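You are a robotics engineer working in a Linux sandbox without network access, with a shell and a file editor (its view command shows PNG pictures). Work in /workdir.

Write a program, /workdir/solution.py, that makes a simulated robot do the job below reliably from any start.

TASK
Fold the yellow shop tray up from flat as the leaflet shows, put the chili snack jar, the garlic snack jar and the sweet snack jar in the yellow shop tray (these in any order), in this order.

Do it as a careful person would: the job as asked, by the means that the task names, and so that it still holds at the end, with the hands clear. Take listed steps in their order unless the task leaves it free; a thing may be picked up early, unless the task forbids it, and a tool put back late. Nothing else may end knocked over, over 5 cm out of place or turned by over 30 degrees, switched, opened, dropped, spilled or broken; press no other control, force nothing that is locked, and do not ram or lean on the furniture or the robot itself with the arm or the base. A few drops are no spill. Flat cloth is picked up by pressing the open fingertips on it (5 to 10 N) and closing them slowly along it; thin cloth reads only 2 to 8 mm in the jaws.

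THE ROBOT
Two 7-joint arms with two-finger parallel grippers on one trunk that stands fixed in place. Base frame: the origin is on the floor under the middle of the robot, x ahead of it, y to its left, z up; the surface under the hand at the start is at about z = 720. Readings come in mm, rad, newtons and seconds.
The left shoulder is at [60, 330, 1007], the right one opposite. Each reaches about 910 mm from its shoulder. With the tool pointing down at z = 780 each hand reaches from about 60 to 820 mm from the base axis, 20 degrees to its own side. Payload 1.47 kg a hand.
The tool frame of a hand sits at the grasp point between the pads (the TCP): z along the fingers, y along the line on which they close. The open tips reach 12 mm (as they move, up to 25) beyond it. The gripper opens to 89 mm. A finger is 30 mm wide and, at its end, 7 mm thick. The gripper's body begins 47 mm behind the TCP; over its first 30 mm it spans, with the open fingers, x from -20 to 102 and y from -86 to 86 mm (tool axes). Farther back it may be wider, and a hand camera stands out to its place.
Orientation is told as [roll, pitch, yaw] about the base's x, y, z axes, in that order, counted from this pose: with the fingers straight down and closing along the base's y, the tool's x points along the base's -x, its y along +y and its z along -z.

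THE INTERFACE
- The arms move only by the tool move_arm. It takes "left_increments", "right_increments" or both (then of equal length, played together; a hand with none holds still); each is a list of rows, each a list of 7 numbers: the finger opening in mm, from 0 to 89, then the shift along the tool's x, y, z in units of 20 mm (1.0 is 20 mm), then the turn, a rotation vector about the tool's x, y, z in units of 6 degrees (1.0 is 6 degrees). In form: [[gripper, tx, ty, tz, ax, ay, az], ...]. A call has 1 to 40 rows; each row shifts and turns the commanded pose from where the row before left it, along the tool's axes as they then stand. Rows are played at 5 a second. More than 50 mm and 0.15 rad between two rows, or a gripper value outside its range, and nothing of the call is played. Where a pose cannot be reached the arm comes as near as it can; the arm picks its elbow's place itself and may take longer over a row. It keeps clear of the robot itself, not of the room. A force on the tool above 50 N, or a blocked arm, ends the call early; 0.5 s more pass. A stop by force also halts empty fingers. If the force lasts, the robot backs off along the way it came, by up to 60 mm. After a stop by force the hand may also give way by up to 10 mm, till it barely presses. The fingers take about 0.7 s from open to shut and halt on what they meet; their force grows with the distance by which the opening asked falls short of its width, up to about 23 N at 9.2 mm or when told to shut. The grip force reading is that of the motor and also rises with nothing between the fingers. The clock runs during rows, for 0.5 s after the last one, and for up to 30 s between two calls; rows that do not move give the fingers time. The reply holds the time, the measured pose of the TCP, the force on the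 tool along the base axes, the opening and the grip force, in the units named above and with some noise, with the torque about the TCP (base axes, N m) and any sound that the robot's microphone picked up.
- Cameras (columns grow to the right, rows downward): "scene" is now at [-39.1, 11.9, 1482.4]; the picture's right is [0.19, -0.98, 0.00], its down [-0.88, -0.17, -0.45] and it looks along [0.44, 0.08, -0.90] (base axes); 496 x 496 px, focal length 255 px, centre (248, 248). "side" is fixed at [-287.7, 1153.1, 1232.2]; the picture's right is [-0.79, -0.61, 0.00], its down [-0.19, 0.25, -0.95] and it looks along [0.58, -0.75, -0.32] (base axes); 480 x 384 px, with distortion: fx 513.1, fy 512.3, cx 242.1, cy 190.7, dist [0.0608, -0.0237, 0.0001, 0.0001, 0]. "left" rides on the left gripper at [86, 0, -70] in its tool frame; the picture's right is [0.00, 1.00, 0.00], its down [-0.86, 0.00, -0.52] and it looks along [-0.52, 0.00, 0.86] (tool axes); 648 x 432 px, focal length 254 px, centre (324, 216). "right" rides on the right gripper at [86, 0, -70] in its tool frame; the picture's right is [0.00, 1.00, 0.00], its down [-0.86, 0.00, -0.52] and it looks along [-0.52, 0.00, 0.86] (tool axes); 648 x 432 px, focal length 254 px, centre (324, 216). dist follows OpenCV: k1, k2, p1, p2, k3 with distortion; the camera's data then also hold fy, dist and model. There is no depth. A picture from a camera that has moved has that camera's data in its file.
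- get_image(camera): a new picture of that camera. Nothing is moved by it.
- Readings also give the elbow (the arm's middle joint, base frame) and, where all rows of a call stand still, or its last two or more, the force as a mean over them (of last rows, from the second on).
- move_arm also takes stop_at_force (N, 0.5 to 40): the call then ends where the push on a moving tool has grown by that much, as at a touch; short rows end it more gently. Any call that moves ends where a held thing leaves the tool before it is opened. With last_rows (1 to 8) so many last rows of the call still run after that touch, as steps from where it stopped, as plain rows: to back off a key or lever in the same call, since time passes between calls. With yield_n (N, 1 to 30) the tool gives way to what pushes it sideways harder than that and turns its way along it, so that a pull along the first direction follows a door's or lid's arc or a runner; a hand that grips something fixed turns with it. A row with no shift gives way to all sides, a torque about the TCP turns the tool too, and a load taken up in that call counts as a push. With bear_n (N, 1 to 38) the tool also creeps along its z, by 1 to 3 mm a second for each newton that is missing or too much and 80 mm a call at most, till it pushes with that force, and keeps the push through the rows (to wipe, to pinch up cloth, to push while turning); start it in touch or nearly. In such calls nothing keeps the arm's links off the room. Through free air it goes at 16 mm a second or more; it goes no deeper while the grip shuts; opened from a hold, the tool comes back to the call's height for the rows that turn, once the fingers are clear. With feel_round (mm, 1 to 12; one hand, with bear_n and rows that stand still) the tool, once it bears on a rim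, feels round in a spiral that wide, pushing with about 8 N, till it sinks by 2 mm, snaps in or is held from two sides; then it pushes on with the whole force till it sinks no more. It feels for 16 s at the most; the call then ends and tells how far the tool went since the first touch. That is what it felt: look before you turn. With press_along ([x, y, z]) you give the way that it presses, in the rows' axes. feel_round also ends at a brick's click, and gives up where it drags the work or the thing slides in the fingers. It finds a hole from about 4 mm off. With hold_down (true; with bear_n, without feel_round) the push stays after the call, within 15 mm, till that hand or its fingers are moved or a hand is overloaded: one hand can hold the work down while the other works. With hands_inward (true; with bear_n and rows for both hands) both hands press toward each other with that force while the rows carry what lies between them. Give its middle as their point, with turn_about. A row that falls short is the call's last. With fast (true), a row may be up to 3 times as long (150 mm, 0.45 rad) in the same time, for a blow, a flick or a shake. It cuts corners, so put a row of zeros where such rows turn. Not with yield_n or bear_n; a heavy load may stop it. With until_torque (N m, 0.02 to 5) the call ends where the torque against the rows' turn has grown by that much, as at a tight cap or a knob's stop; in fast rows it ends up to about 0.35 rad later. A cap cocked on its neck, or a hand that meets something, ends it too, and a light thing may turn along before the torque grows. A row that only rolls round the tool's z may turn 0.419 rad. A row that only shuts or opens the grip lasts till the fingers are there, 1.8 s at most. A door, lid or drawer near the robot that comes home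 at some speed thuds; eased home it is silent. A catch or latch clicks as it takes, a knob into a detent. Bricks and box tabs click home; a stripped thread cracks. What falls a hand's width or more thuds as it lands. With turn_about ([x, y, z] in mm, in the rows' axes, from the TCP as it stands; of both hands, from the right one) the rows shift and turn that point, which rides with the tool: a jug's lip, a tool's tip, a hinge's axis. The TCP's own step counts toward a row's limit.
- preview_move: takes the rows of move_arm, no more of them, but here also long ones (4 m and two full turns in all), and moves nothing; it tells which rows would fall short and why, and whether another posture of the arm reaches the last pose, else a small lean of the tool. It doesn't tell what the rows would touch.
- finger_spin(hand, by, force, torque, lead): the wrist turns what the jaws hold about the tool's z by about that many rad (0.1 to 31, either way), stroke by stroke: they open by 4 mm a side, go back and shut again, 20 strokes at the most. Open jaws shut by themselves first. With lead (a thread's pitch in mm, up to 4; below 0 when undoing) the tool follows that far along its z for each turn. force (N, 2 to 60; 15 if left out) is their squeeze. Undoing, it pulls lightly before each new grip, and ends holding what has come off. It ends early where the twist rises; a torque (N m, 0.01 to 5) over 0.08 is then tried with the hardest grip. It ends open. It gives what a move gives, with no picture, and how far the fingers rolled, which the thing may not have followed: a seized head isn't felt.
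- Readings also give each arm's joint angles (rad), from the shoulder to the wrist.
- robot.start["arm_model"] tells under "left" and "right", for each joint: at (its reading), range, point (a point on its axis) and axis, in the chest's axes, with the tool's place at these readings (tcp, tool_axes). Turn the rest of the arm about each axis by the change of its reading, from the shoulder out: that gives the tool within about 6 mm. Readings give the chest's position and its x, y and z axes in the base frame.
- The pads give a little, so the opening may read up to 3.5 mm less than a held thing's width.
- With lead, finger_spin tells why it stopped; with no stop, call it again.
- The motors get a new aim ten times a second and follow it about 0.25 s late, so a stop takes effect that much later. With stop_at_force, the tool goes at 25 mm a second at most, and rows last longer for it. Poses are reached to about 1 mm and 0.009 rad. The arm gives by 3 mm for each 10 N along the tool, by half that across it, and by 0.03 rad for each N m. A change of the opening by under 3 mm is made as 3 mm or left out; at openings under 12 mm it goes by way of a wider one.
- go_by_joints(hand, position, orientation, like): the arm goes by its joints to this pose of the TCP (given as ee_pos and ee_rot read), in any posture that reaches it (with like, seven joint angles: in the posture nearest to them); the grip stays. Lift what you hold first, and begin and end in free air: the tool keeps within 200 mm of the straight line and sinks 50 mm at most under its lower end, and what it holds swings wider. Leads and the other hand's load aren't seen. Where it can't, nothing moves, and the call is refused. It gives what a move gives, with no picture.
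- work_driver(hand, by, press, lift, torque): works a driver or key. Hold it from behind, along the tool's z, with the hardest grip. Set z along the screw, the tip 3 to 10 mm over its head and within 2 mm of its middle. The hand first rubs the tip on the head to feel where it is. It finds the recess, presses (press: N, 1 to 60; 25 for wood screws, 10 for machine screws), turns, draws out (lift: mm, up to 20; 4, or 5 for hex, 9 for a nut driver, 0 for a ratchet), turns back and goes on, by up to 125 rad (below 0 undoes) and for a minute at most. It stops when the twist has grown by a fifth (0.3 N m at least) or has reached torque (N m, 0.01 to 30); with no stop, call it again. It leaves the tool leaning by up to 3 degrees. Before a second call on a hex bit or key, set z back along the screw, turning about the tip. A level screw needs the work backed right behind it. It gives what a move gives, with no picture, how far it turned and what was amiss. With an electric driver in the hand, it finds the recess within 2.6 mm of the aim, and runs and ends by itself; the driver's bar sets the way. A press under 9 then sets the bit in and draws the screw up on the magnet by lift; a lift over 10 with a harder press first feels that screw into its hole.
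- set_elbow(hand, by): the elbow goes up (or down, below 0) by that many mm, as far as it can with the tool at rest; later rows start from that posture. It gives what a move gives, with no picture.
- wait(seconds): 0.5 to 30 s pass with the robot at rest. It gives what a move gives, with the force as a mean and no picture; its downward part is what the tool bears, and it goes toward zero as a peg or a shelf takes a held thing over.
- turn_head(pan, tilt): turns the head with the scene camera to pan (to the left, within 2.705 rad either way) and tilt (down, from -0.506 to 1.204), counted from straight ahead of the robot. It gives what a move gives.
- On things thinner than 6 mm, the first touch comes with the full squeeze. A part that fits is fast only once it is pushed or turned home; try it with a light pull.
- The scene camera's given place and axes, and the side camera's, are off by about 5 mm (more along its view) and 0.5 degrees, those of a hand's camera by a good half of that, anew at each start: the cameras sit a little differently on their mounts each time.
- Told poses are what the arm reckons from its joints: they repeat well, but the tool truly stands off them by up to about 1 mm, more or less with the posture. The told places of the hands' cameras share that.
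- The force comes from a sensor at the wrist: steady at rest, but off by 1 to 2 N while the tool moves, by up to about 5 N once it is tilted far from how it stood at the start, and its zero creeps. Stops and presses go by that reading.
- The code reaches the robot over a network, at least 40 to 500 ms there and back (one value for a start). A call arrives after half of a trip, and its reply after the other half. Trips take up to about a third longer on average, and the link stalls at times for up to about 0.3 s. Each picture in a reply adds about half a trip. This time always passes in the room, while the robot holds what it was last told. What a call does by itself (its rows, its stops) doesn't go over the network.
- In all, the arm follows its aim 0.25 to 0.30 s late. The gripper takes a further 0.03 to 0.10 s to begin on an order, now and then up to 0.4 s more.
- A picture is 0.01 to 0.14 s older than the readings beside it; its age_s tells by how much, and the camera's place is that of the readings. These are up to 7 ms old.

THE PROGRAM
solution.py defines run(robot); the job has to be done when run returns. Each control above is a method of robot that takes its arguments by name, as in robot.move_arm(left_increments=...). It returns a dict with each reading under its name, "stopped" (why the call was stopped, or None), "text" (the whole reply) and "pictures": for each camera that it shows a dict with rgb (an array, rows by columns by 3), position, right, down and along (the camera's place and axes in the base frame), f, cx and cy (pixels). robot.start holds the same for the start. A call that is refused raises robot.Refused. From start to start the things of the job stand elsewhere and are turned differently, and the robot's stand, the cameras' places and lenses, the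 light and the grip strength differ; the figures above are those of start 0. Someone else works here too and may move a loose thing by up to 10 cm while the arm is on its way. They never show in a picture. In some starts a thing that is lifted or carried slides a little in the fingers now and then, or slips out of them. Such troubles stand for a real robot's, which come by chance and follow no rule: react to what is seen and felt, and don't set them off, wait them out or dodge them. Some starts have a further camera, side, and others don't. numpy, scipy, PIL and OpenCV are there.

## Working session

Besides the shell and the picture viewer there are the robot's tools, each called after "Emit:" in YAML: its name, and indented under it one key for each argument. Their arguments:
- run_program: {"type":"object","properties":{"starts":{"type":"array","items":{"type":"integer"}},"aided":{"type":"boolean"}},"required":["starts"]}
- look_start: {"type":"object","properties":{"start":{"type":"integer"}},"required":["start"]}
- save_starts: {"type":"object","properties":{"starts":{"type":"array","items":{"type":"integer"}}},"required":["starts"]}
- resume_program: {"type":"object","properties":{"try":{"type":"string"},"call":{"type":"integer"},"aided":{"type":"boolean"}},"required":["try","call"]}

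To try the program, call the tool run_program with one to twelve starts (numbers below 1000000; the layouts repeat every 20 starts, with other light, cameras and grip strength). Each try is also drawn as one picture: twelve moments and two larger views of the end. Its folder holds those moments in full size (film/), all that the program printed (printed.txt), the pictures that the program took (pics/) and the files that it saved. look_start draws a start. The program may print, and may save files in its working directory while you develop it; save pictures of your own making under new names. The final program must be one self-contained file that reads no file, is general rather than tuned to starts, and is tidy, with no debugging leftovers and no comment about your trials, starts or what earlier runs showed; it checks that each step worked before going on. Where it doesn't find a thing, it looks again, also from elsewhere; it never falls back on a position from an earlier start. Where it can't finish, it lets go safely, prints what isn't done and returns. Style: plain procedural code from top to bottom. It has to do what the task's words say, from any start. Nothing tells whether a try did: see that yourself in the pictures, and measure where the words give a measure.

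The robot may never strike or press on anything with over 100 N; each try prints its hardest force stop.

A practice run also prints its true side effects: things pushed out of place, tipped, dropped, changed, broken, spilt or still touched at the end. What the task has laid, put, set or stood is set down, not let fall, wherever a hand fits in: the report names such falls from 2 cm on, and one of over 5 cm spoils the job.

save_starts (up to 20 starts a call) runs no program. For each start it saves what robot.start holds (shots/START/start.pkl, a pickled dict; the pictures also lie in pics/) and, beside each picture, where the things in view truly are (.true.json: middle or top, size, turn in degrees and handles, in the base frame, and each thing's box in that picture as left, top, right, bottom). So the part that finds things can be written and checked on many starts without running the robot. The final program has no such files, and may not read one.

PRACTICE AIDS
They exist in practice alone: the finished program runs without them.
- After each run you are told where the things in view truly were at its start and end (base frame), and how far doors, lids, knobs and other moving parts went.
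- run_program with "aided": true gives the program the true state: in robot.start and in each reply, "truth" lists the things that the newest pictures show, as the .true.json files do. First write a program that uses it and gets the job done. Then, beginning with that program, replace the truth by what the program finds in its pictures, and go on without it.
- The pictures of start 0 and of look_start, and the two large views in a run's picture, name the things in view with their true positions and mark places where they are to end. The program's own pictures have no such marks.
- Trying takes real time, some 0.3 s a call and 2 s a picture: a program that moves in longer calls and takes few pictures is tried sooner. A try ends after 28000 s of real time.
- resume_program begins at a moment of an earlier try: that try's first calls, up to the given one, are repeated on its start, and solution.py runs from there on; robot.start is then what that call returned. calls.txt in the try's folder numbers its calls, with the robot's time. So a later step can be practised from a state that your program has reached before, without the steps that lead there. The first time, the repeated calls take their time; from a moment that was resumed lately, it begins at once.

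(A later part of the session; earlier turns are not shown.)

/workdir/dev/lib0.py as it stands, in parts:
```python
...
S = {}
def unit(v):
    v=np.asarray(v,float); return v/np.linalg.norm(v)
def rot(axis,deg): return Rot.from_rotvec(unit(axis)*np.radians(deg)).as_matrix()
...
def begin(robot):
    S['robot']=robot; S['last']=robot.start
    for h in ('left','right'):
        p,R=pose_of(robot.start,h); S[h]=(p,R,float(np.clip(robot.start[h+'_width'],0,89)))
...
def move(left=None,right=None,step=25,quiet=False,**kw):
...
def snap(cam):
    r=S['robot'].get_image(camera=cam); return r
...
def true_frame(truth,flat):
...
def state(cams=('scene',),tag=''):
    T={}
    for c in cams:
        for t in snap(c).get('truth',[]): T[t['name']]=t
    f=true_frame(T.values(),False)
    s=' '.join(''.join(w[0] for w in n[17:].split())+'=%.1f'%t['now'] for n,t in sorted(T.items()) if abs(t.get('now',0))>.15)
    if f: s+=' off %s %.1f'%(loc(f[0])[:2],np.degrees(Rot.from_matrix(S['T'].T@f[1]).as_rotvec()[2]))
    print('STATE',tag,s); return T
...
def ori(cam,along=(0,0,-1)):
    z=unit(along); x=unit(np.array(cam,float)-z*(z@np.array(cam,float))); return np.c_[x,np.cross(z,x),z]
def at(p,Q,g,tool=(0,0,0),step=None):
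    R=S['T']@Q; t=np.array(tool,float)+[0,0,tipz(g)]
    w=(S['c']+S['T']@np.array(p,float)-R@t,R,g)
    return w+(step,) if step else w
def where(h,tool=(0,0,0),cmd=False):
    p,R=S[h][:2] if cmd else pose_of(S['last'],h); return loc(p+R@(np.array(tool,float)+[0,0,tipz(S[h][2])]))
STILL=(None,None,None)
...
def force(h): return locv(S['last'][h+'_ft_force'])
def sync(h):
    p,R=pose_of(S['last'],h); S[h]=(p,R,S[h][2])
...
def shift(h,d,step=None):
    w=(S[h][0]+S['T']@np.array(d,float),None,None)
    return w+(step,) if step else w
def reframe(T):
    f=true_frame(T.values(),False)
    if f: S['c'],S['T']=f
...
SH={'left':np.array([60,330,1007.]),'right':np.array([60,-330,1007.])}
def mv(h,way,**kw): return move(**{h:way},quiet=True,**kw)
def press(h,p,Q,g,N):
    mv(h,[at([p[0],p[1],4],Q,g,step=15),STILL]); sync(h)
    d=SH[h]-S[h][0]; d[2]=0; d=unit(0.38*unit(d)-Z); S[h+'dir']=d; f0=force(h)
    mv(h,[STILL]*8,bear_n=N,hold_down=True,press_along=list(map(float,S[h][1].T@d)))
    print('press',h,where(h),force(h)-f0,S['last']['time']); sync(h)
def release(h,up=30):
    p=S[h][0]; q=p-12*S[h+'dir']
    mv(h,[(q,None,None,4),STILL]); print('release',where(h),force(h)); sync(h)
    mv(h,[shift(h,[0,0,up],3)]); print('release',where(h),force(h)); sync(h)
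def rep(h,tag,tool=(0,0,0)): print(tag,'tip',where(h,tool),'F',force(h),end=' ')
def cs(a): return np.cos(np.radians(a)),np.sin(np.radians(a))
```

Emit:
run_program:
  starts: [1]
  aided: true

```text
start 1: the program ran to its end; ended at 54 s after 38 calls; force stops 0; side effects: none; picture: runs/014_start1/film.png
truly, at the start (base frame, mm): yellow shop tray middle [503.0, 183.0, 721.0], turned -84.0 degrees; chili snack jar middle [553.0, -129.0, 758.0], turned -83.0 degrees; yellow shop tray inside top [507.0, 183.0, 723.0], turned -84.0 degrees; garlic snack jar middle [466.0, -139.0, 758.0], turned -83.0 degrees; sweet snack jar middle [378.0, -150.0, 758.0], turned -83.0 degrees; jar board middle [466.0, -139.0, 726.0], turned -83.0 degrees; yellow shop tray right inner wall middle [522.0, -11.0, 721.0], turned to -0.0 degrees (shut 90.0, open 0.0); yellow shop tray right wall top middle [519.0, 19.0, 721.0], turned to -0.0 degrees (shut 90.0, open 0.0); yellow shop tray front wall middle [421.0, 175.0, 721.0], turned to -0.0 degrees (shut 90.0, open 0.0); yellow shop tray right front ear middle [435.0, 46.0, 721.0], turned to 0.0 degrees (shut 90.0, open 0.0); yellow shop tray left front ear middle [409.0, 304.0, 721.0], turned to -0.0 degrees (shut 90.0, open 0.0); yellow shop tray right outer wall middle [516.0, 48.0, 721.0], turned to 0.0 degrees (shut 90.0, open 0.0); yellow shop tray left outer wall middle [490.0, 317.0, 721.0], turned to 0.0 degrees (shut 90.0, open 0.0); yellow shop tray left wall top middle [487.0, 347.0, 721.0], turned to -0.0 degrees (shut 90.0, open 0.0); yellow shop tray back wall middle [586.0, 191.0, 721.0], turned to -0.0 degrees (shut 90.0, open 0.0); yellow shop tray left inner wall middle [485.0,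 376.0, 721.0], turned to -0.0 degrees (shut 90.0, open 0.0)
truly, at the end (base frame, mm): yellow shop tray middle [501.0, 182.0, 721.0], turned -84.0 degrees; chili snack jar middle [553.0, -129.0, 758.0], turned -83.0 degrees; yellow shop tray inside top [504.0, 182.0, 723.0], turned -84.0 degrees; garlic snack jar middle [466.0, -139.0, 758.0], turned -83.0 degrees; sweet snack jar middle [378.0, -150.0, 758.0], turned -83.0 degrees; yellow shop tray front wall middle [418.0, 173.0, 721.0], turned to -0.0 degrees (shut 90.0, open 0.0); yellow shop tray right front ear middle [432.0, 44.0, 722.0], turned to 0.8 degrees (shut 90.0, open 0.0); yellow shop tray right outer wall middle [514.0, 47.0, 722.0], turned to 0.1 degrees (shut 90.0, open 0.0); yellow shop tray right wall top middle [517.0, 18.0, 722.0], turned to -0.0 degrees (shut 90.0, open 0.0); yellow shop tray back wall middle [583.0, 190.0, 723.0], turned to 3.3 degrees (shut 90.0, open 0.0); yellow shop tray right inner wall middle [520.0, -12.0, 722.0], turned to -0.0 degrees (shut 90.0, open 0.0); yellow shop tray left back ear middle [569.0, 319.0, 723.0], turned to 0.2 degrees (shut 90.0, open 0.0); yellow shop tray left front ear middle [406.0, 302.0, 722.0], turned to 0.0 degrees (shut 90.0, open 0.0); yellow shop tray right back ear middle [595.0, 61.0, 723.0], turned to 0.1 degrees (shut 90.0, open 0.0); yellow shop tray left outer wall middle [487.0, 316.0, 722.0], turned to 0.3 degrees (shut 90.0, open 0.0); yellow shop tray left wall top middle [484.0, 346.0, 722.0], turned to -0.0 degrees (shut 90.0, open 0.0)
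truly, parts that move: yellow shop tray right inner wall turns from 90 (shut) to 0 (open) degrees: -0 at the start, -0 to -0 on the way, -0 at the end; yellow shop tray right wall top turns from 90 (shut) to 0 (open) degrees: -0 at the start, -0 to -0 on the way, -0 at the end; yellow shop tray front wall turns from 90 (shut) to 0 (open) degrees: -0 at the start, -0 to 5.4 on the way, -0 at the end; yellow shop tray right front ear turns from 90 (shut) to 0 (open) degrees: 0 at the start, 0 to 1.1 on the way, 0.8 at the end; yellow shop tray left front ear turns from 90 (shut) to 0 (open) degrees: -0 at the start, -0 to -0 on the way, 0 at the end; yellow shop tray right outer wall turns from 90 (shut) to 0 (open) degrees: 0 at the start, 0 to 1.6 on the way, 0.1 at the end; yellow shop tray left outer wall turns from 90 (shut) to 0 (open) degrees: 0 at the start, 0 to 2.2 on the way, 0.3 at the end; yellow shop tray left wall top turns from 90 (shut) to 0 (open) degrees: -0 at the start, -0 to -0 on the way, -0 at the end
press left [-40.5  90.    2.6] [-1.5 -4.2 26.8] 13.3
STATE   off [-0.1  0.3] 0.0
in tip [  54.4 -109.4    0.9] F [ 1.9 -7.   3.1] 
5 tip [  54.9 -108.1   12.1] F [ 1.5 -6.2 -0.5] STATE  bw=3.7 fw=0.8 low=0.6 row=0.4 off [0.2 0.4] 0.2
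20 tip [ 55.  -99.6  53.8] F [ 2.2 -8.2  0.5] STATE  bw=16.8 fw=5.4 lbe=0.2 low=2.2 row=1.6 off [0.5 3.4] 0.3
35 tip [ 55.1 -74.1  93.3] F [ 0.1 -0.2 -0.3] STATE  bw=1.6 fw=0.3 lbe=0.2 low=0.3 off [0.4 0.4] 0.2
50 tip [ 55.1 -46.3 123.8] F [ 0.4 -0.1 -0.3] STATE  bw=1.6 fw=0.3 lbe=0.2 low=0.3 off [0.4 0.4] 0.2
STATE  bw=1.7 fw=0.3 lbe=0.2 low=0.3 off [0.4 0.4] 0.2
release [-40.5  90.    2.9] [-0.4  0.3  9.5]
release [-41.   86.9  26. ] [-0.4  0.1  0.2]
STATE  bw=3.3 fw=0.3 lbe=0.2 low=0.3 off [ 0. -2.] 0.4
press right [ 55.1 -89.8   2.9] [ 2.7 -2.6 27.9] 39.0
STATE  bw=3.3 lbe=0.2 low=0.3 rfe=0.8 off [-0.4  0.4] -0.1
(6, 53) tip [-30.2  84.5  58.4] F [0.  0.3 0.1] STATE  bw=3.3 lbe=0.2 low=0.3 rfe=1.1 off [0. 0.] 0.0
(20, 60) tip [-29.7  60.4  92.8] F [0.  0.3 0. ] STATE  bw=3.3 lbe=0.2 low=0.3 rfe=1.1 off [0. 0.] 0.0
(35, 64) tip [-30.1  29.2 119.4] F [-0.1  0.2  0.1] STATE  bw=3.3 lbe=0.2 low=0.3 rfe=1.1 off [0. 0.] 0.0
(50, 70) tip [-30.2  -9.4 135.3] F [-0.2  0.2  0.2] STATE  bw=3.3 lbe=0.2 low=0.3 rfe=1.1 off [0. 0.] 0.0
STATE  bw=3.3 lbe=0.2 low=0.3 rfe=1.1 off [0. 0.] 0.0
release [ 55.5 -90.1   3.1] [ 1.7 -1.2 12.6]
release [ 57.9 -92.9  25.4] [ 0.2 -0.  -0.2]
STATE  bw=3.3 lbe=0.2 low=0.3 rfe=0.8 off [ 1.2 -1.5] 0.1
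```

```bash
cd /workdir; head -7 runs/014_start1/calls.txt; cat > dev/e14.py <<'E'
def run(robot):
    begin(robot)
    S['c'],S['T']=true_frame(snap('scene')['truth'],True)
    d=SH['left']-S['left'][0]; d[2]=0; S['leftdir']=unit(0.38*unit(d)-Z)
    h='right'; u=30; g=50; Q0=rot(X,-2)@ori(-Y)   # tool y = -u
    one=(-15,-27,0); two=(-15,27,0)
    Qa=rot(Z,4)@Q0
    mv(h,[at([u+54,-117,30],Qa,g,one,15),at([u+54,-116,4],Qa,g,one,15),STILL,STILL]); sync(h)
    mv(h,[at([u+54,-111,0.8],Qa,g,one,2),at([u+54,-105,1.0],Qa,g,one,1.5),STILL,STILL]); rep(h,'in',one); print(where(h,two))
    mv(h,[at([u+54,-105+a/20,1+54*cs(a)[1]],rot(Z,4)@rot(Y,-a)@Q0,g,one) for a in (1.5,3,6,9,12)]+[STILL]*2); rep(h,'up',one); print(where(h,two)); state(('right',))
    QR=rot(Z,-4)@rot(Y,-12)@Q0
    mv(h,[at([u,-104.5,2],QR,g,two,1.5)]+[STILL]*2); rep(h,'two',two); state(('right',))
    QR=rot(Z,-4)@Q0; tool=(-15,27,-11)
    def arc(b,pre=4): c,s=cs(b); r=166-pre; return at([u,56.5-r*c-1.5*s,1.5+r*s-1.5*c],QR,g,tool)
    for bs in ((6,9,12),(16,20),(25,30),(35,40),(45,50),(55,60),(65,70),(65,60),(55,50),(45,40),(35,30)):
        mv(h,[arc(b,4 if b<25 else 3) for b in bs]+[STILL]*2); rep(h,bs[-1],tool); p=where(h,tool)-[0,56.5,1.5]; print('M %.3f'%(np.cross(p,force(h))[0]/1000),end=' '); state(('scene',))
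    mv(h,[shift(h,[0,-12,5],6),shift(h,[0,-65,5])]); sync(h); state()
    release('left',45); T=state(); reframe(T)
E
cat dev/lib0.py dev/e14.py > solution.py
```

```text
1 6.0 s move_arm
2 9.4 s move_arm
3 11.1 s move_arm
4 13.3 s move_arm
5 13.4 s get_image
6 15.2 s move_arm
7 18.1 s move_arm
```

Emit:
resume_program:
  try: "014_start1"
  call: 4
  aided: true

```text
start 1: the program ran to its end; ended at 48 s after 34 calls; force stops 0; side effects: none; picture: runs/015_start1/film.png
truly, at the start (base frame, mm): yellow shop tray middle [503.0, 183.0, 721.0], turned -84.0 degrees; chili snack jar middle [553.0, -129.0, 758.0], turned -83.0 degrees; yellow shop tray inside top [507.0, 183.0, 723.0], turned -84.0 degrees; garlic snack jar middle [466.0, -139.0, 758.0], turned -83.0 degrees; sweet snack jar middle [378.0, -150.0, 758.0], turned -83.0 degrees; jar board middle [466.0, -139.0, 726.0], turned -83.0 degrees; yellow shop tray right inner wall middle [522.0, -11.0, 721.0], turned to -0.0 degrees (shut 90.0, open 0.0); yellow shop tray right wall top middle [519.0, 19.0, 721.0], turned to -0.0 degrees (shut 90.0, open 0.0); yellow shop tray front wall middle [421.0, 175.0, 721.0], turned to -0.0 degrees (shut 90.0, open 0.0); yellow shop tray right front ear middle [435.0, 46.0, 721.0], turned to 0.0 degrees (shut 90.0, open 0.0); yellow shop tray left front ear middle [409.0, 304.0, 721.0], turned to -0.0 degrees (shut 90.0, open 0.0); yellow shop tray right outer wall middle [516.0, 48.0, 721.0], turned to 0.0 degrees (shut 90.0, open 0.0); yellow shop tray left outer wall middle [490.0, 317.0, 721.0], turned to 0.0 degrees (shut 90.0, open 0.0); yellow shop tray left wall top middle [487.0, 347.0, 721.0], turned to -0.0 degrees (shut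 90.0, open 0.0); yellow shop tray back wall middle [586.0, 191.0, 721.0], turned to -0.0 degrees (shut 90.0, open 0.0); yellow shop tray left inner wall middle [485.0, 376.0, 721.0], turned to -0.0 degrees (shut 90.0, open 0.0)
truly, at the end (base frame, mm): yellow shop tray middle [505.0, 184.0, 721.0], turned -85.0 degrees; chili snack jar middle [553.0, -129.0, 758.0], turned -83.0 degrees; yellow shop tray inside top [509.0, 184.0, 723.0], turned -85.0 degrees; garlic snack jar middle [466.0, -139.0, 758.0], turned -83.0 degrees; sweet snack jar middle [378.0, -150.0, 758.0], turned -83.0 degrees; yellow shop tray back wall middle [585.0, 191.0, 733.0], turned to 25.4 degrees (shut 90.0, open 0.0); yellow shop tray left back ear middle [572.0, 320.0, 732.0], turned to 0.1 degrees (shut 90.0, open 0.0); yellow shop tray left outer wall middle [493.0, 318.0, 722.0], turned to 0.9 degrees (shut 90.0, open 0.0); yellow shop tray front wall middle [422.0, 177.0, 722.0], turned to 1.3 degrees (shut 90.0, open 0.0); yellow shop tray right front ear middle [436.0, 48.0, 722.0], turned to 0.0 degrees (shut 90.0, open 0.0); yellow shop tray left wall top middle [490.0, 348.0, 722.0], turned to -0.0 degrees (shut 90.0, open 0.0); yellow shop tray right back ear middle [596.0, 62.0, 732.0], turned to 0.3 degrees (shut 90.0, open 0.0); yellow shop tray left inner wall middle [488.0, 377.0, 723.0], turned to -0.0 degrees (shut 90.0, open 0.0); yellow shop tray left front ear middle [412.0, 306.0, 722.0], turned to 0.0 degrees (shut 90.0, open 0.0); yellow shop tray right outer wall middle [517.0, 50.0, 722.0], turned to 0.9 degrees (shut 90.0, open 0.0); yellow shop tray right wall top middle [520.0, 20.0, 722.0], turned to -0.0 degrees (shut 90.0, open 0.0)
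truly, parts that move: yellow shop tray right inner wall turns from 90 (shut) to 0 (open) degrees: -0 at the start, -0 to -0 on the way, -0 at the end; yellow shop tray right wall top turns from 90 (shut) to 0 (open) degrees: -0 at the start, -0 to -0 on the way, -0 at the end; yellow shop tray front wall turns from 90 (shut) to 0 (open) degrees: -0 at the start, -0 to 5.3 on the way, 1.3 at the end; yellow shop tray right front ear turns from 90 (shut) to 0 (open) degrees: 0 at the start, 0 to 0 on the way, 0 at the end; yellow shop tray left front ear turns from 90 (shut) to 0 (open) degrees: -0 at the start, -0 to -0 on the way, 0 at the end; yellow shop tray right outer wall turns from 90 (shut) to 0 (open) degrees: 0 at the start, 0 to 3.1 on the way, 0.9 at the end; yellow shop tray left outer wall turns from 90 (shut) to 0 (open) degrees: 0 at the start, 0 to 3.5 on the way, 0.9 at the end; yellow shop tray left wall top turns from 90 (shut) to 0 (open) degrees: -0 at the start, -0 to -0 on the way, -0 at the end
in tip [  84.1 -108.6    1.2] F [ 1.2 -6.2  2.2] [  30.2 -112.     0.8]
up tip [  84.1 -107.1   12.5] F [ 3.  -6.7  1.8] [  31.4 -110.7    1.2]
STATE  bw=3.9 fw=0.8 low=0.7 row=0.4 off [0.8 1.3] 0.4
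two tip [  30.4 -108.3    0.7] F [ 2.9 -5.8  0.8] STATE  bw=3.9 fw=0.8 low=0.7 row=0.5 off [0.6 1.3] 0.3
12 tip [  28.7 -104.7   33.6] F [-0.9 -2.4 -1. ] M 0.239 STATE  bw=10.8 fw=3.0 lbe=0.2 low=1.8 row=1.4 off [0.7 2.1] 0.5
20 tip [ 29.2 -99.4  54.3] F [ 0.2 -2.6 -1.7] M 0.404 STATE  bw=17.4 fw=4.7 lbe=0.2 low=2.1 row=1.5 off [0.8 3.7] 0.5
30 tip [ 29.4 -87.5  81.6] F [ 0.2 -2.7 -1. ] M 0.363 STATE  bw=27.3 fw=4.7 lbe=0.2 low=2.4 row=1.7 off [0.8 7.8] 0.5
40 tip [ 29.4 -70.8 106.2] F [ 1.2 -3.8  0.8] M 0.300 STATE  bw=37.4 fw=4.7 lbe=0.2 low=2.8 row=1.9 off [ 0.7 13. ] 0.5
50 tip [ 29.1 -50.8 127.1] F [ 1.4 -3.9  1.6] M 0.313 STATE  bw=47.4 fw=4.7 low=3.0 row=2.0 off [ 0.8 20. ] 0.6
60 tip [ 29.2 -27.5 143.7] F [ 1.  -3.1  1. ] M 0.358 STATE  bw=57.1 fw=5.3 lbe=-0.8 low=2.8 row=2.1 off [ 0.9 27.8] 0.6
  NOTE ['right hand out of reach, approached as far as the arm can: row 2 (row 2: the arm would meet the other arm; short by 5.0 mm and 0.0 rad)']
70 tip [ 29.2  -6.7 154.4] F [ 0.4 -2.9  1.6] M 0.335 STATE  bw=65.2 fw=5.3 lbe=-1.5 low=2.6 rbe=0.3 row=2.2 off [ 0.8 34.9] 0.6
60 tip [ 29.3 -31.6 140.5] F [-0.1 -1.2 -0.4] M 0.201 STATE  bw=55.6 fw=5.1 lbe=-0.6 low=2.7 rbe=0.3 row=2.1 off [ 0.8 26.6] 0.9
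50 tip [ 29.7 -54.7 124.1] F [ 0.3 -0.8  0.1] M 0.091 STATE  bw=46.2 fw=3.1 low=2.8 rbe=0.3 row=2.1 off [ 0.7 19. ] 0.5
40 tip [ 29.8 -74.8 104.4] F [ 1.  -2.1  1.4] M 0.033 STATE  bw=36.1 fw=2.1 low=2.9 rbe=0.3 row=2.5 off [ 0.7 12.4] 0.3
30 tip [ 29.7 -89.5  80.6] F [ 0.4 -0.1  0. ] M 0.011 STATE  bw=27.3 fw=1.3 low=3.2 rbe=0.3 row=2.8 off [0.6 7.6] 0.5
STATE  bw=25.9 fw=1.3 low=3.5 rbe=0.3 row=3.1 off [0.5 7. ] 0.5
release [-40.7  90.3   3. ] [-0.6 -0.5 11.6]
release [-41.   87.1  41.9] [-0.1  0.2  0. ]
STATE  bw=25.4 fw=1.3 low=0.9 rbe=0.3 row=0.9 off [-1.   1.5] -0.3
```

```bash
cd /workdir; tail -2 runs/015_start1/calls.txt; cat > dev/e15.py <<'E'
def run(robot):
    begin(robot)
    S['c'],S['T']=true_frame(snap('scene')['truth'],False)
    h='left'; u=-15; g=0; Q=rot(Y,-20)@rot(X,-25)@ori(Y); tool=(-15,0,-6); QR=ori(-Y)
    move(left=[shift(h,[0,0,20]),at([u,130,50],Q,g,tool)],right=[at([50,-35,50],QR,89)],quiet=True)
    press('right',(50,-35),QR,89,30)
    reframe(state(('left',)))
    def edge(a,r=53): c,s=cs(a); return [u,56.5+r*c+1.5*s,1.5+r*s-1.5*c]
    def wp(a):
        if a<=65: return at(edge(a),Q,g,(-15,0,-10))
        return at(edge(a,43),Q,g,(-15,0,0))
    mv(h,[at([u,120,25],Q,g,(-15,0,-10))])
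    now=25
    for tgt,w in ((90,0),(90,15),(120,0),(150,0),(168,0)):
        mv(h,[wp(a) for a in np.linspace(now,tgt,9)]+[STILL]*2); rep(h,tgt,(-15,0,0)); p=where(h,(-15,0,0))-[0,56.5,1.5]; print('M %.3f'%(np.cross(p,force(h))[0]/1000),end=' '); T=state(('left',))
        if w: S['last']=robot.wait(seconds=w); rep(h,'waited'); print()
        got=T['yellow shop tray back wall']['now']
        now=max(25,tgt*.3)
        mv(h,[wp(a) for a in np.linspace(tgt,now,8)]+[STILL]*2); state(('left',))
        if got<tgt-20: break
    robot.wait(seconds=15); state(('left',))
E
cat dev/lib0.py dev/e15.py > solution.py
```

```text
37 47.6 s move_arm
38 47.7 s get_image
```

```bash
cd /workdir && ls && cat dev/lib0.py && cat dev/e15.py && cat dev/e14.py
```

```text
dev
mos.py
pics
runs
shots
solution.py
start0
tt.py
v
import numpy as np, cv2, pickle
from scipy.spatial.transform import Rotation as Rot
np.set_printoptions(precision=1, suppress=True, linewidth=200)
DOWN = np.diag([-1.0, 1.0, -1.0])
S = {}
def unit(v):
    v=np.asarray(v,float); return v/np.linalg.norm(v)
def rot(axis,deg): return Rot.from_rotvec(unit(axis)*np.radians(deg)).as_matrix()
X,Y,Z=np.eye(3)
def pose_of(r,h):
    return np.array(r[h+'_ee_pos'],float), Rot.from_euler('xyz',r[h+'_ee_rot']).as_matrix()@DOWN
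def begin(robot):
    S['robot']=robot; S['last']=robot.start
    for h in ('left','right'):
        p,R=pose_of(robot.start,h); S[h]=(p,R,float(np.clip(robot.start[h+'_width'],0,89)))
def path(h,way,step=25,turn=7.5):
    p,R,g=S[h]; out=[]
    for w in way:
        q,Q,k=w[:3]
        q=p if q is None else np.asarray(q,float); Q=R if Q is None else Q; k=g if k is None else k
        st=w[3] if len(w)>3 else step
        rv=Rot.from_matrix(R.T@Q).as_rotvec()
        n=max(1,int(np.ceil(max(np.linalg.norm(q-p)/st,np.degrees(np.linalg.norm(rv))/turn)-1e-6)))
        for i in range(1,n+1): out.append((p+(q-p)*i/n,R@Rot.from_rotvec(rv*i/n).as_matrix(),k))
        p,R,g=q,Q,k
    return out
def rows_of(h,ps):
    p,R,g=S[h]; rows=[]
    for q,Q,k in ps:
        rows.append([float(k)]+list(map(float,R.T@(q-p)/20))+list(map(float,np.degrees(Rot.from_matrix(R.T@Q).as_rotvec())/6)))
        p,R=q,Q
    return rows
def move(left=None,right=None,step=25,quiet=False,**kw):
    P={h:path(h,w,step) for h,w in (('left',left),('right',right)) if w}
    n=max(map(len,P.values()))
    for h in P: P[h]+= [P[h][-1]]*(n-len(P[h]))
    for i in range(0,n,40):
        r=S['robot'].move_arm(**{h+'_increments':rows_of(h,P[h][i:i+40]) for h in P},**kw)
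        S['last']=r
        ex=[l for l in r['text'].split('\n') if not l.startswith(('left_','right_','time','chest','head','left joints','right joints'))]
        if ex: print('  NOTE',ex)
        for h in P:
            line=[S[h]]+P[h][i:i+40]; S[h]=line[-1]
            p,R=pose_of(r,h)
            if not quiet: print(f" t={r['time']:.1f}",h[0],'p',loc(p),'err',locv(p-S[h][0]),'rot %.1f'%np.degrees(Rot.from_matrix(R.T@S[h][1]).magnitude()),'F',locv(r[h+'_ft_force']),'w',r[h+'_width'],(r['stopped'] or '')[:70],[(k,r[k]) for k in r if 'sound' in k or 'hear' in k] or '')
            if r['stopped']: S[h]=nearest(line,p,R) if 'line' in r['stopped'] else (p,R,S[h][2])
            elif 'bear_n' in kw:
                q,Q,g=S[h]; d=Q@unit(kw.get('press_along',Z)); S[h]=(q+d*((p-q)@d),Q,g)
            elif 'yield_n' in kw: S[h]=(p,R,S[h][2])
        if r['stopped']: break
    return r
def loc(p): return (np.array(p)-S['c'])@S['T'] if 'T' in S else np.array(p)
def locv(p): return np.array(p)@S['T'] if 'T' in S else np.array(p)
def snap(cam):
    r=S['robot'].get_image(camera=cam); return r
MODEL={'':(0,0),'back wall':(0,83.2),'front wall':(0,-83.2)}
for n,s in (('left',-1),('right',1)):
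    MODEL.update({n+' back ear':(s*129.6,81.8),n+' front ear':(s*129.6,-81.8),n+' outer wall':(s*135,0),n+' wall top':(s*164.8,0),n+' inner wall':(s*194.1,0)})
PIV={'back wall':(0,56.5),'front wall':(0,-56.5),'left outer wall':(-108.2,0),'right outer wall':(108.2,0)}
def true_frame(truth,flat):
    A=[];B=[]
    for t in truth:
        n=t['name'][17:]
        if not t['name'].startswith('yellow'): continue
        if n in MODEL and (flat or n==''): A.append(MODEL[n]);B.append(t['centre'][:2])
        if n in PIV: A.append(PIV[n]);B.append(t['pivot'][:2])
    A=np.array(A,float);B=np.array(B,float)
    if len(A)<2: return None
    a=(A-A.mean(0))@[1,1j]; b=(B-B.mean(0))@[1,1j]; ang=np.angle((b*a.conj()).sum())
    T=rot(Z,np.degrees(ang)); c=np.r_[B.mean(0)-T[:2,:2]@A.mean(0),720.0]
    return c,T
def state(cams=('scene',),tag=''):
    T={}
    for c in cams:
        for t in snap(c).get('truth',[]): T[t['name']]=t
    f=true_frame(T.values(),False)
    s=' '.join(''.join(w[0] for w in n[17:].split())+'=%.1f'%t['now'] for n,t in sorted(T.items()) if abs(t.get('now',0))>.15)
    if f: s+=' off %s %.1f'%(loc(f[0])[:2],np.degrees(Rot.from_matrix(S['T'].T@f[1]).as_rotvec()[2]))
    print('STATE',tag,s); return T
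def tipz(g): return np.sqrt(55**2-(g/2-9)**2)-30.04
def ori(cam,along=(0,0,-1)):
    z=unit(along); x=unit(np.array(cam,float)-z*(z@np.array(cam,float))); return np.c_[x,np.cross(z,x),z]
def at(p,Q,g,tool=(0,0,0),step=None):
    R=S['T']@Q; t=np.array(tool,float)+[0,0,tipz(g)]
    w=(S['c']+S['T']@np.array(p,float)-R@t,R,g)
    return w+(step,) if step else w
def where(h,tool=(0,0,0),cmd=False):
    p,R=S[h][:2] if cmd else pose_of(S['last'],h); return loc(p+R@(np.array(tool,float)+[0,0,tipz(S[h][2])]))
STILL=(None,None,None)
def spin(h,Q):
    # waypoints that turn the hand to the tray-frame orientation Q the way the wrist allows
    def yaw(R):
        a=np.degrees(np.arctan2(-R[0,1],R[1,1])); return (a+45)%360-45 if h=='left' else (a-45)%360-315
    a,b=yaw(S[h][1]),yaw(S['T']@Q)
    return [(None,rot(Z,t)@DOWN,None) for t in np.linspace(a,b,4)[1:]]

def nearest(line,p,R):
    best=None
    for (a,A,g),(b,B,k) in zip(line,line[1:]):
        d=np.r_[b-a,100*Rot.from_matrix(A.T@B).as_rotvec()]; e=np.r_[p-a,100*Rot.from_matrix(A.T@R).as_rotvec()]
        t=np.clip(d@e/max(d@d,1e-9),0,1); m=np.linalg.norm(e-t*d)
        if best is None or m<best[0]: best=(m,(a+t*d[:3],A@Rot.from_rotvec(t*d[3:]/100).as_matrix(),k))
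    return best[1]
def force(h): return locv(S['last'][h+'_ft_force'])
def sync(h):
    p,R=pose_of(S['last'],h); S[h]=(p,R,S[h][2])
def toolv(h,d): return list(map(float,S[h][1].T@S['T']@unit(d)))
def shift(h,d,step=None):
    w=(S[h][0]+S['T']@np.array(d,float),None,None)
    return w+(step,) if step else w
def reframe(T):
    f=true_frame(T.values(),False)
    if f: S['c'],S['T']=f
def hold(h,p,Q,g,N):
    move(**{h:[at([p[0],p[1],8],Q,g)]},quiet=True); sync(h)
    move(**{h:[at([p[0],p[1],3-0.3*N],Q,g,step=3),STILL,STILL]},quiet=True)
    for i in range(4):
        f=force(h); depth=where(h)[2]-where(h,cmd=True)[2]
        print('hold',f,depth)
        if abs(f[2]-N)<3 and np.hypot(*f[:2])<2: break
        move(**{h:[shift(h,[.3*f[0],.3*f[1],-(N-f[2])*depth/max(f[2],3)],4),STILL,STILL]},quiet=True)
SH={'left':np.array([60,330,1007.]),'right':np.array([60,-330,1007.])}
def mv(h,way,**kw): return move(**{h:way},quiet=True,**kw)
def press(h,p,Q,g,N):
    mv(h,[at([p[0],p[1],4],Q,g,step=15),STILL]); sync(h)
    d=SH[h]-S[h][0]; d[2]=0; d=unit(0.38*unit(d)-Z); S[h+'dir']=d; f0=force(h)
    mv(h,[STILL]*8,bear_n=N,hold_down=True,press_along=list(map(float,S[h][1].T@d)))
    print('press',h,where(h),force(h)-f0,S['last']['time']); sync(h)
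def release(h,up=30):
    p=S[h][0]; q=p-12*S[h+'dir']
    mv(h,[(q,None,None,4),STILL]); print('release',where(h),force(h)); sync(h)
    mv(h,[shift(h,[0,0,up],3)]); print('release',where(h),force(h)); sync(h)
def rep(h,tag,tool=(0,0,0)): print(tag,'tip',where(h,tool),'F',force(h),end=' ')
def cs(a): return np.cos(np.radians(a)),np.sin(np.radians(a))
def run(robot):
    begin(robot)
    S['c'],S['T']=true_frame(snap('scene')['truth'],False)
    h='left'; u=-15; g=0; Q=rot(Y,-20)@rot(X,-25)@ori(Y); tool=(-15,0,-6); QR=ori(-Y)
    move(left=[shift(h,[0,0,20]),at([u,130,50],Q,g,tool)],right=[at([50,-35,50],QR,89)],quiet=True)
    press('right',(50,-35),QR,89,30)
    reframe(state(('left',)))
    def edge(a,r=53): c,s=cs(a); return [u,56.5+r*c+1.5*s,1.5+r*s-1.5*c]
    def wp(a):
        if a<=65: return at(edge(a),Q,g,(-15,0,-10))
        return at(edge(a,43),Q,g,(-15,0,0))
    mv(h,[at([u,120,25],Q,g,(-15,0,-10))])
    now=25
    for tgt,w in ((90,0),(90,15),(120,0),(150,0),(168,0)):
        mv(h,[wp(a) for a in np.linspace(now,tgt,9)]+[STILL]*2); rep(h,tgt,(-15,0,0)); p=where(h,(-15,0,0))-[0,56.5,1.5]; print('M %.3f'%(np.cross(p,force(h))[0]/1000),end=' '); T=state(('left',))
        if w: S['last']=robot.wait(seconds=w); rep(h,'waited'); print()
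        got=T['yellow shop tray back wall']['now']
        now=max(25,tgt*.3)
        mv(h,[wp(a) for a in np.linspace(tgt,now,8)]+[STILL]*2); state(('left',))
        if got<tgt-20: break
    robot.wait(seconds=15); state(('left',))
def run(robot):
    begin(robot)
    S['c'],S['T']=true_frame(snap('scene')['truth'],True)
    d=SH['left']-S['left'][0]; d[2]=0; S['leftdir']=unit(0.38*unit(d)-Z)
    h='right'; u=30; g=50; Q0=rot(X,-2)@ori(-Y)   # tool y = -u
    one=(-15,-27,0); two=(-15,27,0)
    Qa=rot(Z,4)@Q0
    mv(h,[at([u+54,-117,30],Qa,g,one,15),at([u+54,-116,4],Qa,g,one,15),STILL,STILL]); sync(h)
    mv(h,[at([u+54,-111,0.8],Qa,g,one,2),at([u+54,-105,1.0],Qa,g,one,1.5),STILL,STILL]); rep(h,'in',one); print(where(h,two))
    mv(h,[at([u+54,-105+a/20,1+54*cs(a)[1]],rot(Z,4)@rot(Y,-a)@Q0,g,one) for a in (1.5,3,6,9,12)]+[STILL]*2); rep(h,'up',one); print(where(h,two)); state(('right',))
    QR=rot(Z,-4)@rot(Y,-12)@Q0
    mv(h,[at([u,-104.5,2],QR,g,two,1.5)]+[STILL]*2); rep(h,'two',two); state(('right',))
    QR=rot(Z,-4)@Q0; tool=(-15,27,-11)
    def arc(b,pre=4): c,s=cs(b); r=166-pre; return at([u,56.5-r*c-1.5*s,1.5+r*s-1.5*c],QR,g,tool)
    for bs in ((6,9,12),(16,20),(25,30),(35,40),(45,50),(55,60),(65,70),(65,60),(55,50),(45,40),(35,30)):
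        mv(h,[arc(b,4 if b<25 else 3) for b in bs]+[STILL]*2); rep(h,bs[-1],tool); p=where(h,tool)-[0,56.5,1.5]; print('M %.3f'%(np.cross(p,force(h))[0]/1000),end=' '); state(('scene',))
    mv(h,[shift(h,[0,-12,5],6),shift(h,[0,-65,5])]); sync(h); state()
    release('left',45); T=state(); reframe(T)
```

Emit:
resume_program:
  try: "015_start1"
  call: 38
  aided: true

```text
start 1: the program ran to its end; ended at 116 s after 29 calls; force stops 0; side effects: wrapper bowl was pushed out of place; shop tray is still touched; picture: runs/016_start1/film.png
truly, at the start (base frame, mm): yellow shop tray middle [503.0, 183.0, 721.0], turned -84.0 degrees; chili snack jar middle [553.0, -129.0, 758.0], turned -83.0 degrees; yellow shop tray inside top [507.0, 183.0, 723.0], turned -84.0 degrees; garlic snack jar middle [466.0, -139.0, 758.0], turned -83.0 degrees; sweet snack jar middle [378.0, -150.0, 758.0], turned -83.0 degrees; jar board middle [466.0, -139.0, 726.0], turned -83.0 degrees; yellow shop tray right inner wall middle [522.0, -11.0, 721.0], turned to -0.0 degrees (shut 90.0, open 0.0); yellow shop tray right wall top middle [519.0, 19.0, 721.0], turned to -0.0 degrees (shut 90.0, open 0.0); yellow shop tray front wall middle [421.0, 175.0, 721.0], turned to -0.0 degrees (shut 90.0, open 0.0); yellow shop tray right front ear middle [435.0, 46.0, 721.0], turned to 0.0 degrees (shut 90.0, open 0.0); yellow shop tray left front ear middle [409.0, 304.0, 721.0], turned to -0.0 degrees (shut 90.0, open 0.0); yellow shop tray right outer wall middle [516.0, 48.0, 721.0], turned to 0.0 degrees (shut 90.0, open 0.0); yellow shop tray left outer wall middle [490.0, 317.0, 721.0], turned to 0.0 degrees (shut 90.0, open 0.0); yellow shop tray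 left wall top middle [487.0, 347.0, 721.0], turned to -0.0 degrees (shut 90.0, open 0.0); yellow shop tray back wall middle [586.0, 191.0, 721.0], turned to -0.0 degrees (shut 90.0, open 0.0); yellow shop tray left inner wall middle [485.0, 376.0, 721.0], turned to -0.0 degrees (shut 90.0, open 0.0)
truly, at the end (base frame, mm): yellow shop tray middle [504.0, 185.0, 721.0], turned -84.0 degrees; chili snack jar middle [553.0, -129.0, 758.0], turned -83.0 degrees; yellow shop tray inside top [508.0, 186.0, 723.0], turned -84.0 degrees; garlic snack jar middle [466.0, -139.0, 758.0], turned -83.0 degrees; sweet snack jar middle [378.0, -150.0, 758.0], turned -83.0 degrees; yellow shop tray back wall middle [565.0, 191.0, 748.0], turned to 80.0 degrees (shut 90.0, open 0.0); yellow shop tray front wall middle [422.0, 177.0, 722.0], turned to 1.3 degrees (shut 90.0, open 0.0); yellow shop tray right front ear middle [436.0, 48.0, 722.0], turned to 0.0 degrees (shut 90.0, open 0.0); yellow shop tray right outer wall middle [518.0, 51.0, 722.0], turned to 0.1 degrees (shut 90.0, open 0.0); yellow shop tray right wall top middle [521.0, 21.0, 722.0], turned to -0.0 degrees (shut 90.0, open 0.0); yellow shop tray left back ear middle [559.0, 320.0, 745.0], turned to -14.4 degrees (shut 90.0, open 0.0); yellow shop tray right back ear middle [584.0, 64.0, 745.0], turned to -14.4 degrees (shut 90.0, open 0.0); wide bowl middle [739.0, 263.0, 761.0], turned 108.0 degrees; yellow shop tray right inner wall middle [523.0, -8.0, 722.0], turned to -0.0 degrees (shut 90.0, open 0.0); yellow shop tray left outer wall middle [491.0, 320.0, 722.0], turned to 0.1 degrees (shut 90.0, open 0.0); yellow shop tray left front ear middle [410.0, 306.0, 722.0], turned to 0.0 degrees (shut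 90.0, open 0.0)
truly, parts that move: yellow shop tray right inner wall turns from 90 (shut) to 0 (open) degrees: -0 at the start, -0 to -0 on the way, -0 at the end; yellow shop tray right wall top turns from 90 (shut) to 0 (open) degrees: -0 at the start, -0 to -0 on the way, -0 at the end; yellow shop tray front wall turns from 90 (shut) to 0 (open) degrees: -0 at the start, -0 to 5.3 on the way, 1.3 at the end; yellow shop tray right front ear turns from 90 (shut) to 0 (open) degrees: 0 at the start, 0 to 0 on the way, 0 at the end; yellow shop tray left front ear turns from 90 (shut) to 0 (open) degrees: -0 at the start, -0 to -0 on the way, 0 at the end; yellow shop tray right outer wall turns from 90 (shut) to 0 (open) degrees: 0 at the start, 0 to 3.1 on the way, 0.1 at the end; yellow shop tray left outer wall turns from 90 (shut) to 0 (open) degrees: 0 at the start, 0 to 3.5 on the way, 0.1 at the end; yellow shop tray left wall top turns from 90 (shut) to 0 (open) degrees: -0 at the start, -0 to -0 on the way, -0 at the end
press right [ 49.3 -36.3   2.7] [ 2.7 -2.2 32.8] 54.4
STATE  bw=25.4 fw=1.3 low=0.9 rbe=0.3 row=0.9 off [0. 0.] 0.0
90 tip [-13.6  59.   44.8] F [ 2.5  6.2 -2.3] M -0.274 STATE  bw=87.5 fw=1.3 low=0.9 rbe=0.3 row=0.9 off [-0.7 -0.5] 0.3
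STATE  bw=43.9 fw=1.3 low=0.9 rbe=0.3 row=0.9 off [-0.7 -0.5] 0.3
90 tip [-14.6  59.5  45. ] F [ 2.6  5.6 -0.9] M -0.245 STATE  bw=87.1 fw=1.3 low=0.9 rbe=0.3 row=0.9 off [-0.7 -0.5] 0.3
waited tip [-13.   72.9  39.1] F [ 2.1  5.  -0.8] 
STATE  bw=50.3 fw=1.3 low=0.9 rbe=0.3 row=0.9 off [-1.1 -0.5] 0.4
120 tip [-14.8  38.5  41.5] F [2.8 6.3 0.4] M -0.258 STATE  bw=115.2 fw=1.3 low=0.9 rbe=0.3 row=0.9 off [-1.1 -0.5] 0.4
STATE  bw=59.3 fw=1.3 low=0.9 rbe=0.3 row=0.9 off [-1.2 -0.5] 0.3
150 tip [-14.3  24.   30.8] F [1.7 5.9 8.2] M -0.438 STATE  bw=139.4 fw=1.3 lbe=-9.1 low=0.2 rbe=-9.1 off [-1.2 -0.5] 0.3
STATE  bw=72.6 fw=1.3 lbe=-0.6 low=0.2 rbe=-0.6 off [-1.2 -0.5] 0.3
168 tip [-14.5  21.8  25.3] F [ 0.1  5.8 20.3] M -0.842 STATE  bw=147.2 fw=1.3 lbe=-27.8 low=0.2 rbe=-27.8 off [-1.2 -0.5] 0.3
STATE  bw=80.0 fw=1.3 lbe=-14.5 rbe=-14.5 off [-1.2 -0.5] 0.3
STATE  bw=80.0 fw=1.3 lbe=-14.4 rbe=-14.4 off [-1.2 -0.5] 0.3
```

```bash
cd /workdir && ls runs/016_start1 runs/016_start1/pics | head -60; cat runs/016_start1/calls.txt | cut -c1-150 | tail -40; cat tt.py; cat mos.py
```

```text
runs/016_start1:
calls.txt
film
film.png
pics
printed.txt
solution.py

runs/016_start1/pics:
047_scene.json
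047_scene.png
048_scene.json
048_scene.png
053_left.json
053_left.png
056_left.json
056_left.png
059_left.json
059_left.png
061_left.json
061_left.png
065_left.json
065_left.png
068_left.json
068_left.png
070_left.json
070_left.png
073_left.json
073_left.png
075_left.json
075_left.png
078_left.json
078_left.png
080_left.json
080_left.png
083_left.json
083_left.png
28 36.3 s move_arm
29 36.6 s get_image
30 38.8 s move_arm
31 38.9 s get_image
32 40.5 s move_arm
33 40.6 s get_image
34 42.5 s move_arm
35 42.5 s get_image
36 44.0 s move_arm
37 47.6 s move_arm
38 47.7 s get_image
39 47.9 s get_image
40 50.5 s move_arm
41 52.1 s move_arm
42 54.4 s move_arm
43 54.5 s get_image
44 55.7 s move_arm
45 58.5 s move_arm
46 58.6 s get_image
47 61.3 s move_arm
48 61.4 s get_image
49 64.3 s move_arm
50 64.4 s get_image
51 80.0 s wait
52 82.7 s move_arm
53 82.8 s get_image
54 85.6 s move_arm
55 85.7 s get_image
56 88.4 s move_arm
57 88.5 s get_image
58 91.4 s move_arm
59 91.5 s get_image
60 94.2 s move_arm
61 94.3 s get_image
62 97.1 s move_arm
63 97.2 s get_image
64 99.9 s move_arm
65 100.0 s get_image
66 115.7 s wait
67 115.8 s get_image
import json,glob,pickle
import numpy as np
def truth(s):
    T={}
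    for f in glob.glob(f'/workdir/shots/{s}/pics/*.true.json'):
        for t in json.load(open(f))['things']: T[t['name']]=t
    return T
if __name__=='__main__':
  acc={}
  for s in range(20):
    T=truth(s); d=pickle.load(open(f'shots/{s}/start.pkl','rb'))
    t=T['yellow shop tray']; b=T.get('jar board',{})
    if s>9: print(s,t['centre'],t['size'],t['yaw'],'|',b.get('centre'),b.get('yaw'), [ (T[n].get('centre'),T[n].get('yaw')) for n in T if 'leaf' in n], T.get('wide bowl',{}).get('centre'))
    a=np.radians(t['yaw']); R=np.array([[np.cos(a),-np.sin(a),0],[np.sin(a),np.cos(a),0],[0,0,1]]); c=np.array(t['centre'])
    for n,u in T.items():
        if 'yellow' in n:
            for k in ('centre','pivot','top','handles'):
                if k in u: acc.setdefault((n,k),[]).append((np.array(u[k]).reshape(-1)[:3]-c)@R)
            if 'axis' in u: acc.setdefault((n,'axis'),[]).append(np.array(u['axis'])@R)
            if 'now' in u: acc.setdefault((n,'now'),[]).append([u['now']]+u['shut_open'])
  for k in sorted(acc): print(k[0][17:],k[1],len(acc[k]),np.round(np.mean(acc[k],0),1),np.round(np.std(acc[k],0).max(),1))
  names=set()
  for s in range(20): names|=set(truth(s))
  print(names)
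import sys,cv2,numpy as np,glob
# mos.py out cols scale files...
out,cols,sc=sys.argv[1],int(sys.argv[2]),float(sys.argv[3]); fs=sys.argv[4:]
ims=[]
for f in fs:
    im=cv2.resize(cv2.imread(f),None,fx=sc,fy=sc,interpolation=cv2.INTER_CUBIC if sc>1 else cv2.INTER_AREA); cv2.putText(im,f.split('/')[-1][:-4],(3,14),0,.5,(255,255,0),1); ims.append(im)
H=max(i.shape[0] for i in ims);W=max(i.shape[1] for i in ims)
rows=(len(ims)+cols-1)//cols; M=np.zeros((rows*H,cols*W,3),np.uint8)
for k,i in enumerate(ims): M[k//cols*H:k//cols*H+i.shape[0],k%cols*W:k%cols*W+i.shape[1]]=i
cv2.imwrite(out,M)
```

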